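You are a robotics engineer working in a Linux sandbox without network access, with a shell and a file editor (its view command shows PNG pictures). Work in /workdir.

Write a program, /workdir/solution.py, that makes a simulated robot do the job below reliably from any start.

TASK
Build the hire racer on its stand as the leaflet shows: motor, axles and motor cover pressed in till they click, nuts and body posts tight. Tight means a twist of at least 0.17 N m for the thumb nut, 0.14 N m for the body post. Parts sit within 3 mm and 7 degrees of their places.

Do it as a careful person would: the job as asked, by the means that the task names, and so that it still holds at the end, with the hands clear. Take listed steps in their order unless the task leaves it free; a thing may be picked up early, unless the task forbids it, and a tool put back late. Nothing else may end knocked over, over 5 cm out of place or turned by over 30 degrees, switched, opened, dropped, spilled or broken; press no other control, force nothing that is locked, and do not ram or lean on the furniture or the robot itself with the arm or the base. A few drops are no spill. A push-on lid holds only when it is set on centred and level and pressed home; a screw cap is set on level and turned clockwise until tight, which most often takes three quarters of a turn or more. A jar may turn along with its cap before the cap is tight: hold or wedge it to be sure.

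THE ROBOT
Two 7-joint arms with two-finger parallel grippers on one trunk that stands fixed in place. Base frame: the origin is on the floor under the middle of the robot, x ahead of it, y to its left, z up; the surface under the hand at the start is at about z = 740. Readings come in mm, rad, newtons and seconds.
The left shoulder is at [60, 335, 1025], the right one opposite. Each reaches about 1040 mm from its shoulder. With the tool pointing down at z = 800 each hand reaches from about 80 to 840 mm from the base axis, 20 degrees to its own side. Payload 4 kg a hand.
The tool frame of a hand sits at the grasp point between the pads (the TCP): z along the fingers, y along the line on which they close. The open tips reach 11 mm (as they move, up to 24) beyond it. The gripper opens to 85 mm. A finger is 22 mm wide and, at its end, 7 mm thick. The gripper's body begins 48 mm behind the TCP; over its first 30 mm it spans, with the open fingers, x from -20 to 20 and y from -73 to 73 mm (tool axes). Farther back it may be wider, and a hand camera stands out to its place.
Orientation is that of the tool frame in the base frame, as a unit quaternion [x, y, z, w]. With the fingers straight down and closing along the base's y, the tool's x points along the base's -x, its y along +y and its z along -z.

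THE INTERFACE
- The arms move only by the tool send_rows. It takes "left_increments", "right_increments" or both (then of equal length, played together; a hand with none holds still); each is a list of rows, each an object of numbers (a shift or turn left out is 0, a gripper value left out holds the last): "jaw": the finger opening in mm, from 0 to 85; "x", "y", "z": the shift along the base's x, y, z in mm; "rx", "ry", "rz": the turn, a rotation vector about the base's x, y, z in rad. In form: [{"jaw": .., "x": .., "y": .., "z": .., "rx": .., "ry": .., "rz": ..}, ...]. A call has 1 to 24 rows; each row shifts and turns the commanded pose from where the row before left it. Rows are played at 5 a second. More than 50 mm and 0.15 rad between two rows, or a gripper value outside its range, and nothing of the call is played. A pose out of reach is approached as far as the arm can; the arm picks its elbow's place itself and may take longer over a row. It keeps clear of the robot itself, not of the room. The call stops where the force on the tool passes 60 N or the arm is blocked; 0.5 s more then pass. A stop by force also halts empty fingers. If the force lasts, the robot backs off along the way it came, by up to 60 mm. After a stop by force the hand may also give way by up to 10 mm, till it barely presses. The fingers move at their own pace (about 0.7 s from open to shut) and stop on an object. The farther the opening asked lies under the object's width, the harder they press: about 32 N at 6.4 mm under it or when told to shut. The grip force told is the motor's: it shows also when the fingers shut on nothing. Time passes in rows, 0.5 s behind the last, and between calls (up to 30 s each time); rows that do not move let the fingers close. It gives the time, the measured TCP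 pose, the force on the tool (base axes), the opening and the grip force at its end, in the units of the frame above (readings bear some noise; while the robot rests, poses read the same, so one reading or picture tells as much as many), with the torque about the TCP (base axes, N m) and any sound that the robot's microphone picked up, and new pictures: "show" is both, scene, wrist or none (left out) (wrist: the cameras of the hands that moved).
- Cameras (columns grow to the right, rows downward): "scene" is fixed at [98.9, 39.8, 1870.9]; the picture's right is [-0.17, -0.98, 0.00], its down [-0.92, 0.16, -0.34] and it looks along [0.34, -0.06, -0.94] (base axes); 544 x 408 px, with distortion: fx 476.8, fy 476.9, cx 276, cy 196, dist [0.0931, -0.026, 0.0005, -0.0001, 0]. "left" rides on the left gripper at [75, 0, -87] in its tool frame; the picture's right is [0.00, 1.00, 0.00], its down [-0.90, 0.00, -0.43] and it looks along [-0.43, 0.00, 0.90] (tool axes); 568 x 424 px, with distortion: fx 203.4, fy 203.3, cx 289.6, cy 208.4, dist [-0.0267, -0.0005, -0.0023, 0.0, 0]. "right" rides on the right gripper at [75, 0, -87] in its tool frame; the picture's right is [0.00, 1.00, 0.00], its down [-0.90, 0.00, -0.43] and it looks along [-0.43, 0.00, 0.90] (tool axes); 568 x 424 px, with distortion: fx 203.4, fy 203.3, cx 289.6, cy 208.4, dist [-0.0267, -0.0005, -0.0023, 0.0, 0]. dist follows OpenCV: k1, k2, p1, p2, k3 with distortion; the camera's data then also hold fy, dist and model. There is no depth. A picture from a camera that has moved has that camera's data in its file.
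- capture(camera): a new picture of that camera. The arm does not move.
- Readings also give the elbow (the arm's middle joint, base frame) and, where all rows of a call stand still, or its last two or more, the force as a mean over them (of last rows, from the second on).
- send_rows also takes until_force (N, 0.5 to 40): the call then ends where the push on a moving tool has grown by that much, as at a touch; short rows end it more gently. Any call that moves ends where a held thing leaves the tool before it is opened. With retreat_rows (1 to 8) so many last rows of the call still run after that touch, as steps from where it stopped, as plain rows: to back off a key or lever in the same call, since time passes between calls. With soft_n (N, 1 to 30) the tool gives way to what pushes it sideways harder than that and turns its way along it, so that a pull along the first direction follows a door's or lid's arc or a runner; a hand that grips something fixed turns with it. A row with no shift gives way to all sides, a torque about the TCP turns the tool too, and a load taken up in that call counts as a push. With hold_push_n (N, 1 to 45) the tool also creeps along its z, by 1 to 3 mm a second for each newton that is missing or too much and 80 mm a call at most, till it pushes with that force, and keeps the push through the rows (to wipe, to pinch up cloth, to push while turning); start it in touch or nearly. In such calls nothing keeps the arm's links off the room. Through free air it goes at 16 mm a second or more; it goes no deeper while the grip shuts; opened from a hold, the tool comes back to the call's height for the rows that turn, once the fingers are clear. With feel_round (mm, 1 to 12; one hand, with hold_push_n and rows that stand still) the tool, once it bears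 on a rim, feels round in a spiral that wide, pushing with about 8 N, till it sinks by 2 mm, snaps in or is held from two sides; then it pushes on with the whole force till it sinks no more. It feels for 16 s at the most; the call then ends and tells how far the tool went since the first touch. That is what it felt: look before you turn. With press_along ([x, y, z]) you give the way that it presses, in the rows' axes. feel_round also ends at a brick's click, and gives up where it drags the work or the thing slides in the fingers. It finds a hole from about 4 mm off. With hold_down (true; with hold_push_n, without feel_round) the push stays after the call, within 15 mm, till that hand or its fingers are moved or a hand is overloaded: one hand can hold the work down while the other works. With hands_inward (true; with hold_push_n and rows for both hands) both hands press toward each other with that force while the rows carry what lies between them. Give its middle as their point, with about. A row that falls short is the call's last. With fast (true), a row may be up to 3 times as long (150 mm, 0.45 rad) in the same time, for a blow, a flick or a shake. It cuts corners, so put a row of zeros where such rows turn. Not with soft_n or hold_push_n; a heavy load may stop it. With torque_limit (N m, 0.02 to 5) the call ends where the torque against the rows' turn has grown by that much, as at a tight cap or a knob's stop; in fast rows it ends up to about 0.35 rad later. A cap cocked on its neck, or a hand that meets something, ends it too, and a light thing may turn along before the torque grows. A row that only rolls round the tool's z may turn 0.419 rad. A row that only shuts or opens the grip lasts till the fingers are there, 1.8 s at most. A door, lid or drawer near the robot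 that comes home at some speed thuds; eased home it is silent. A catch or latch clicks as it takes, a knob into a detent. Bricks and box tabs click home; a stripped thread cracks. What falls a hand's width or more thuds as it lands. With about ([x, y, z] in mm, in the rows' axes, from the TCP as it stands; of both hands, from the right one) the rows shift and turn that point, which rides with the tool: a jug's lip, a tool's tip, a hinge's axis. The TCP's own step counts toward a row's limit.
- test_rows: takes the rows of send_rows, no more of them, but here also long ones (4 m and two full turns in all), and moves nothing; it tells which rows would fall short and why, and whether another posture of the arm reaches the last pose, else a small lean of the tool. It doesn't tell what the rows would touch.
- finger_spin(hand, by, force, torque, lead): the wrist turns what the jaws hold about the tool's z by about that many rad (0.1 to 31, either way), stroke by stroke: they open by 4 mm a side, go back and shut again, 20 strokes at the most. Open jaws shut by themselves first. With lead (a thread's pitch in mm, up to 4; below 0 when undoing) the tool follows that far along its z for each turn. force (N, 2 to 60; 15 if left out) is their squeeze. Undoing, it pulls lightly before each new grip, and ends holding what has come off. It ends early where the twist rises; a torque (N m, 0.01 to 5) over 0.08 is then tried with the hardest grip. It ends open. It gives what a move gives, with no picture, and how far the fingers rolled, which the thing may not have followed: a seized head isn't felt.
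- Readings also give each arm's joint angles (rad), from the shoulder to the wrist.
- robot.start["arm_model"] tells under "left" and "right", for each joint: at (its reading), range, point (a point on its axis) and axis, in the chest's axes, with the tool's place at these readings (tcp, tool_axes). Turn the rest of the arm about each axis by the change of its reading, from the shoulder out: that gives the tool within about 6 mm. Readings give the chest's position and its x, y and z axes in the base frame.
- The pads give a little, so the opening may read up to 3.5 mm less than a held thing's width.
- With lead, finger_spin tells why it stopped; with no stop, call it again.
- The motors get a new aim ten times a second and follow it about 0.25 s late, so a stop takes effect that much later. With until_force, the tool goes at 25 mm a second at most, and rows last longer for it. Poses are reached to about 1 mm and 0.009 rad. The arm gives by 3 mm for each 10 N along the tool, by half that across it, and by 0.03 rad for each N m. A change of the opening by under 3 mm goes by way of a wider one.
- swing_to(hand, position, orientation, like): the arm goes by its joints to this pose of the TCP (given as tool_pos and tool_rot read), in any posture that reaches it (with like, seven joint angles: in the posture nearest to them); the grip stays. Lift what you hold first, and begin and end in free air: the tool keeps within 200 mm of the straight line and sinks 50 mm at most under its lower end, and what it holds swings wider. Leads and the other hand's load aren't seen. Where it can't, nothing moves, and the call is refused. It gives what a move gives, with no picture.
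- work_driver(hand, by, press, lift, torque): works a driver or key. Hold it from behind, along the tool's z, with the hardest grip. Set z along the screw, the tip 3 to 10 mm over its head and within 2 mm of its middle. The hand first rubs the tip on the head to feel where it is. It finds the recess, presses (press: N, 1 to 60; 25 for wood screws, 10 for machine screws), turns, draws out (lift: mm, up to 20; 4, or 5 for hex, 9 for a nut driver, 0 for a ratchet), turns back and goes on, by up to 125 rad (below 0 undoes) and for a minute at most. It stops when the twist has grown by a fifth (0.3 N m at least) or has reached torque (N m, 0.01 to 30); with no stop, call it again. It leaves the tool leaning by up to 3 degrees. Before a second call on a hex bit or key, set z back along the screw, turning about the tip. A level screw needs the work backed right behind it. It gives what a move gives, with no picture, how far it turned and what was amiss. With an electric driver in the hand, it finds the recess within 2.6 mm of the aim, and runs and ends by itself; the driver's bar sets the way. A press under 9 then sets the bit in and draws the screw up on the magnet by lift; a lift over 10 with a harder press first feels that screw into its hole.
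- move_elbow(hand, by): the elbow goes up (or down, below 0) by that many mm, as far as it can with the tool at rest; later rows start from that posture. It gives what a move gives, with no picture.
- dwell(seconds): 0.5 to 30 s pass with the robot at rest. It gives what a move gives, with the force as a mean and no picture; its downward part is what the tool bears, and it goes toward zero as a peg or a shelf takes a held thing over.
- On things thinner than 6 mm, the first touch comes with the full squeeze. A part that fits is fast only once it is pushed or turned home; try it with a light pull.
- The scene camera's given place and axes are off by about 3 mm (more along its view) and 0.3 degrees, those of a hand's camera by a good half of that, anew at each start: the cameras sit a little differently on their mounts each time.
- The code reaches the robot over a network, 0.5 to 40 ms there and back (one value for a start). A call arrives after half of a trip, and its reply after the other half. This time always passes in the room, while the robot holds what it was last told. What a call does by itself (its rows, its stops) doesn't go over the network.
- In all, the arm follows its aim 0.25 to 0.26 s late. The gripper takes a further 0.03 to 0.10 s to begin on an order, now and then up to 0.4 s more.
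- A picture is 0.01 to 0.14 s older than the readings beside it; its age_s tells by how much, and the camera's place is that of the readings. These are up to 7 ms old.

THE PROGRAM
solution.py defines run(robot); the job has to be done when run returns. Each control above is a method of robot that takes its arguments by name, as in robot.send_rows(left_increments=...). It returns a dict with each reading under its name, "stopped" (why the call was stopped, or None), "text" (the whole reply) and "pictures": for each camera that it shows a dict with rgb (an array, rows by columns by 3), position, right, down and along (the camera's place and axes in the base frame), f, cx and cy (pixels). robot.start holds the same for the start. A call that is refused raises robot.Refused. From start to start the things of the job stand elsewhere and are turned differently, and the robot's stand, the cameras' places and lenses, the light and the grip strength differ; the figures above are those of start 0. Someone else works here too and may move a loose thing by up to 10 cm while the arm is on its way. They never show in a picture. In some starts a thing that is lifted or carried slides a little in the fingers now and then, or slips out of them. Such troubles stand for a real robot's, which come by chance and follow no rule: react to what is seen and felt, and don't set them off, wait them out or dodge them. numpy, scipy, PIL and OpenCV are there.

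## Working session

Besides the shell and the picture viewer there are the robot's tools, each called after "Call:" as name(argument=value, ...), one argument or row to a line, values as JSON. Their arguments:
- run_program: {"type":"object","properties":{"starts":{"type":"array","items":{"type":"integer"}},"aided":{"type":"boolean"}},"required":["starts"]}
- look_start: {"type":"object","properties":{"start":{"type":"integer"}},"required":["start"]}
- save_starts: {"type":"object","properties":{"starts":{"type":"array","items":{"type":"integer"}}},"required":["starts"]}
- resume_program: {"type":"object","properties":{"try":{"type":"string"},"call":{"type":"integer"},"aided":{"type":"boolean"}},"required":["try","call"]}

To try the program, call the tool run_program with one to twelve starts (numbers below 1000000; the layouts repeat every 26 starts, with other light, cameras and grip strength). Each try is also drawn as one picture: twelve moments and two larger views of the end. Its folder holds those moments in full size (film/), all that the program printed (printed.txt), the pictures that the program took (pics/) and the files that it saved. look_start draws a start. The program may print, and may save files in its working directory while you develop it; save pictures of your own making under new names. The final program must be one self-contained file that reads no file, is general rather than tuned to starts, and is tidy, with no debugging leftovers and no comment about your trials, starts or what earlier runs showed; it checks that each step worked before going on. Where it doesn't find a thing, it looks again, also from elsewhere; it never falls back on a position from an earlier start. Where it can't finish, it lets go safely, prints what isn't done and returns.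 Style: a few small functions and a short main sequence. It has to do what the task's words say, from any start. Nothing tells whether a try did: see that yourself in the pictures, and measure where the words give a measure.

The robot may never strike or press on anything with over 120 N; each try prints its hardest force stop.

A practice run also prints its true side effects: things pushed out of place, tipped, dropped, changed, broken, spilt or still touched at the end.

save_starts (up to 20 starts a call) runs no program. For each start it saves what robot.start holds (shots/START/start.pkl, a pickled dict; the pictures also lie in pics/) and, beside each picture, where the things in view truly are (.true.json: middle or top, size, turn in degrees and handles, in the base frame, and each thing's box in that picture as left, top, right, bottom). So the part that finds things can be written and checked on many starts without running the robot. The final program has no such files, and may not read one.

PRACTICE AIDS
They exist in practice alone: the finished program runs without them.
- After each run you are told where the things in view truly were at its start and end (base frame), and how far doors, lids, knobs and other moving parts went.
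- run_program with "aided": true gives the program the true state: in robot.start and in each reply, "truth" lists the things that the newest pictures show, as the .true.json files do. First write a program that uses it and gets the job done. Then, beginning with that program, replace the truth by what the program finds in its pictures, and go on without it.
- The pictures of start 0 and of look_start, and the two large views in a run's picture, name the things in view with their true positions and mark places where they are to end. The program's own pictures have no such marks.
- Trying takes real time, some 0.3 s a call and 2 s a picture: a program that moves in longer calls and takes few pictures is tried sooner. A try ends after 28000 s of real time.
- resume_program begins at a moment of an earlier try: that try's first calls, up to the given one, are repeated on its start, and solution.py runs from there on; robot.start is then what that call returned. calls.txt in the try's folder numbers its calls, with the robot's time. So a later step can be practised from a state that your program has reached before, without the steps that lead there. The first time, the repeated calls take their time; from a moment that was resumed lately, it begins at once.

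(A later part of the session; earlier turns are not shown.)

View /workdir/v/a.png

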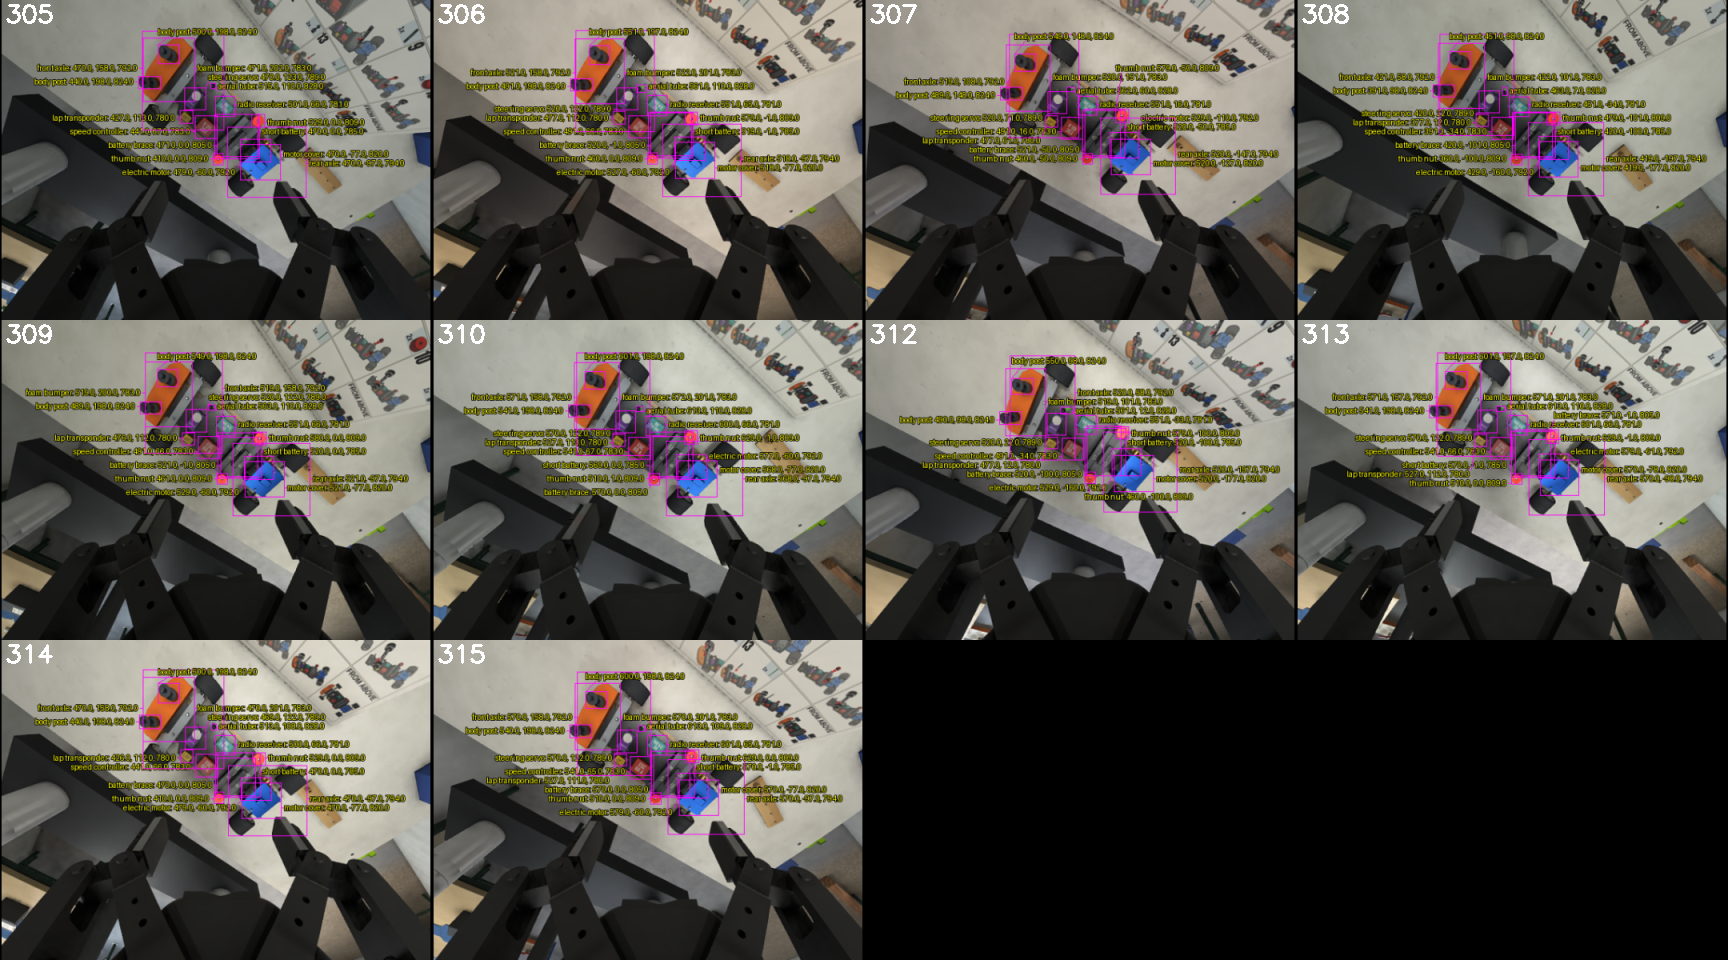

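View /workdir/runs/032_start312/film.png

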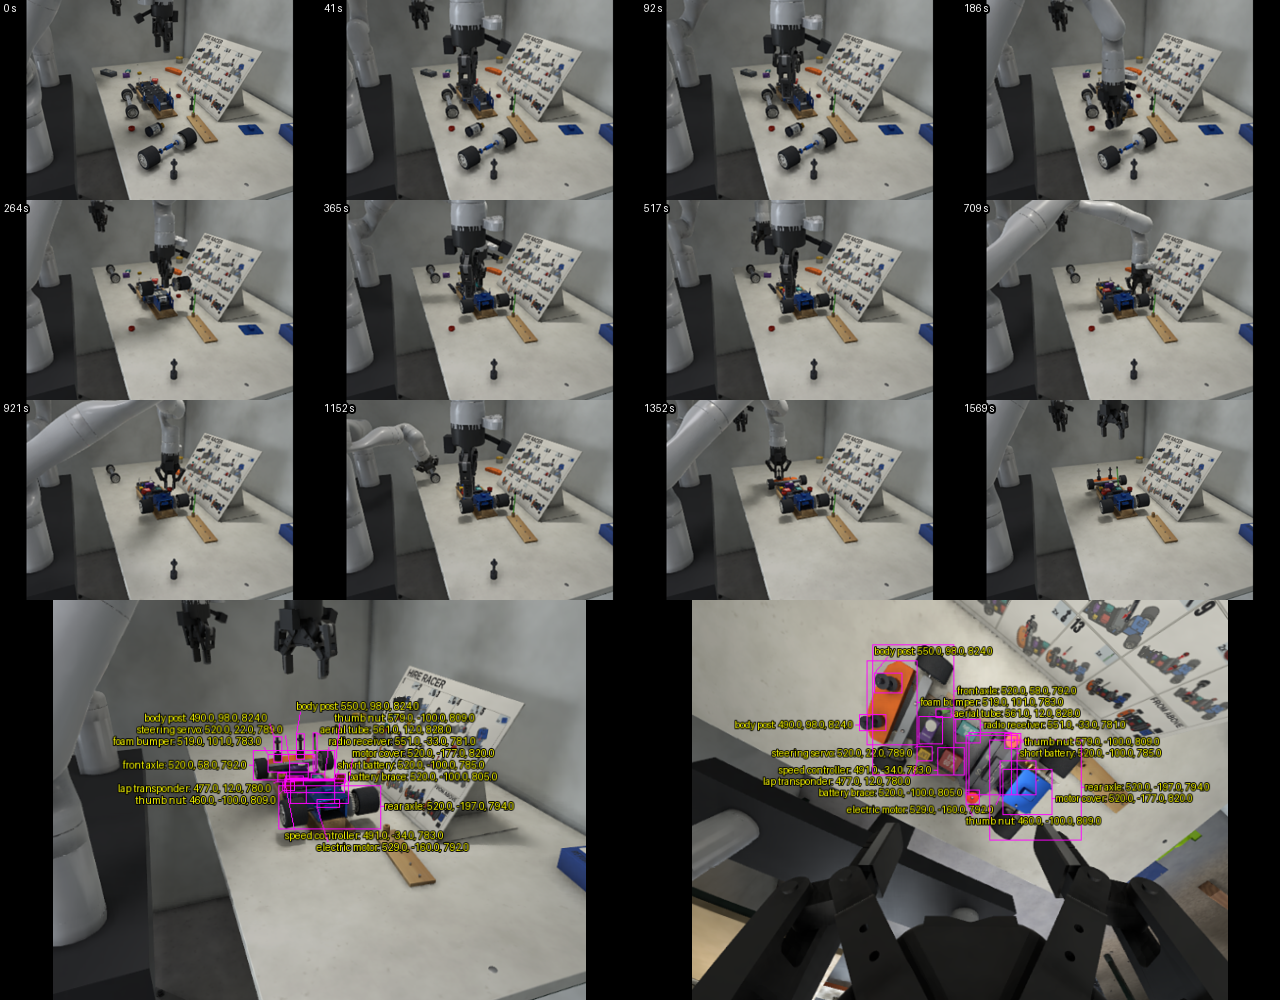

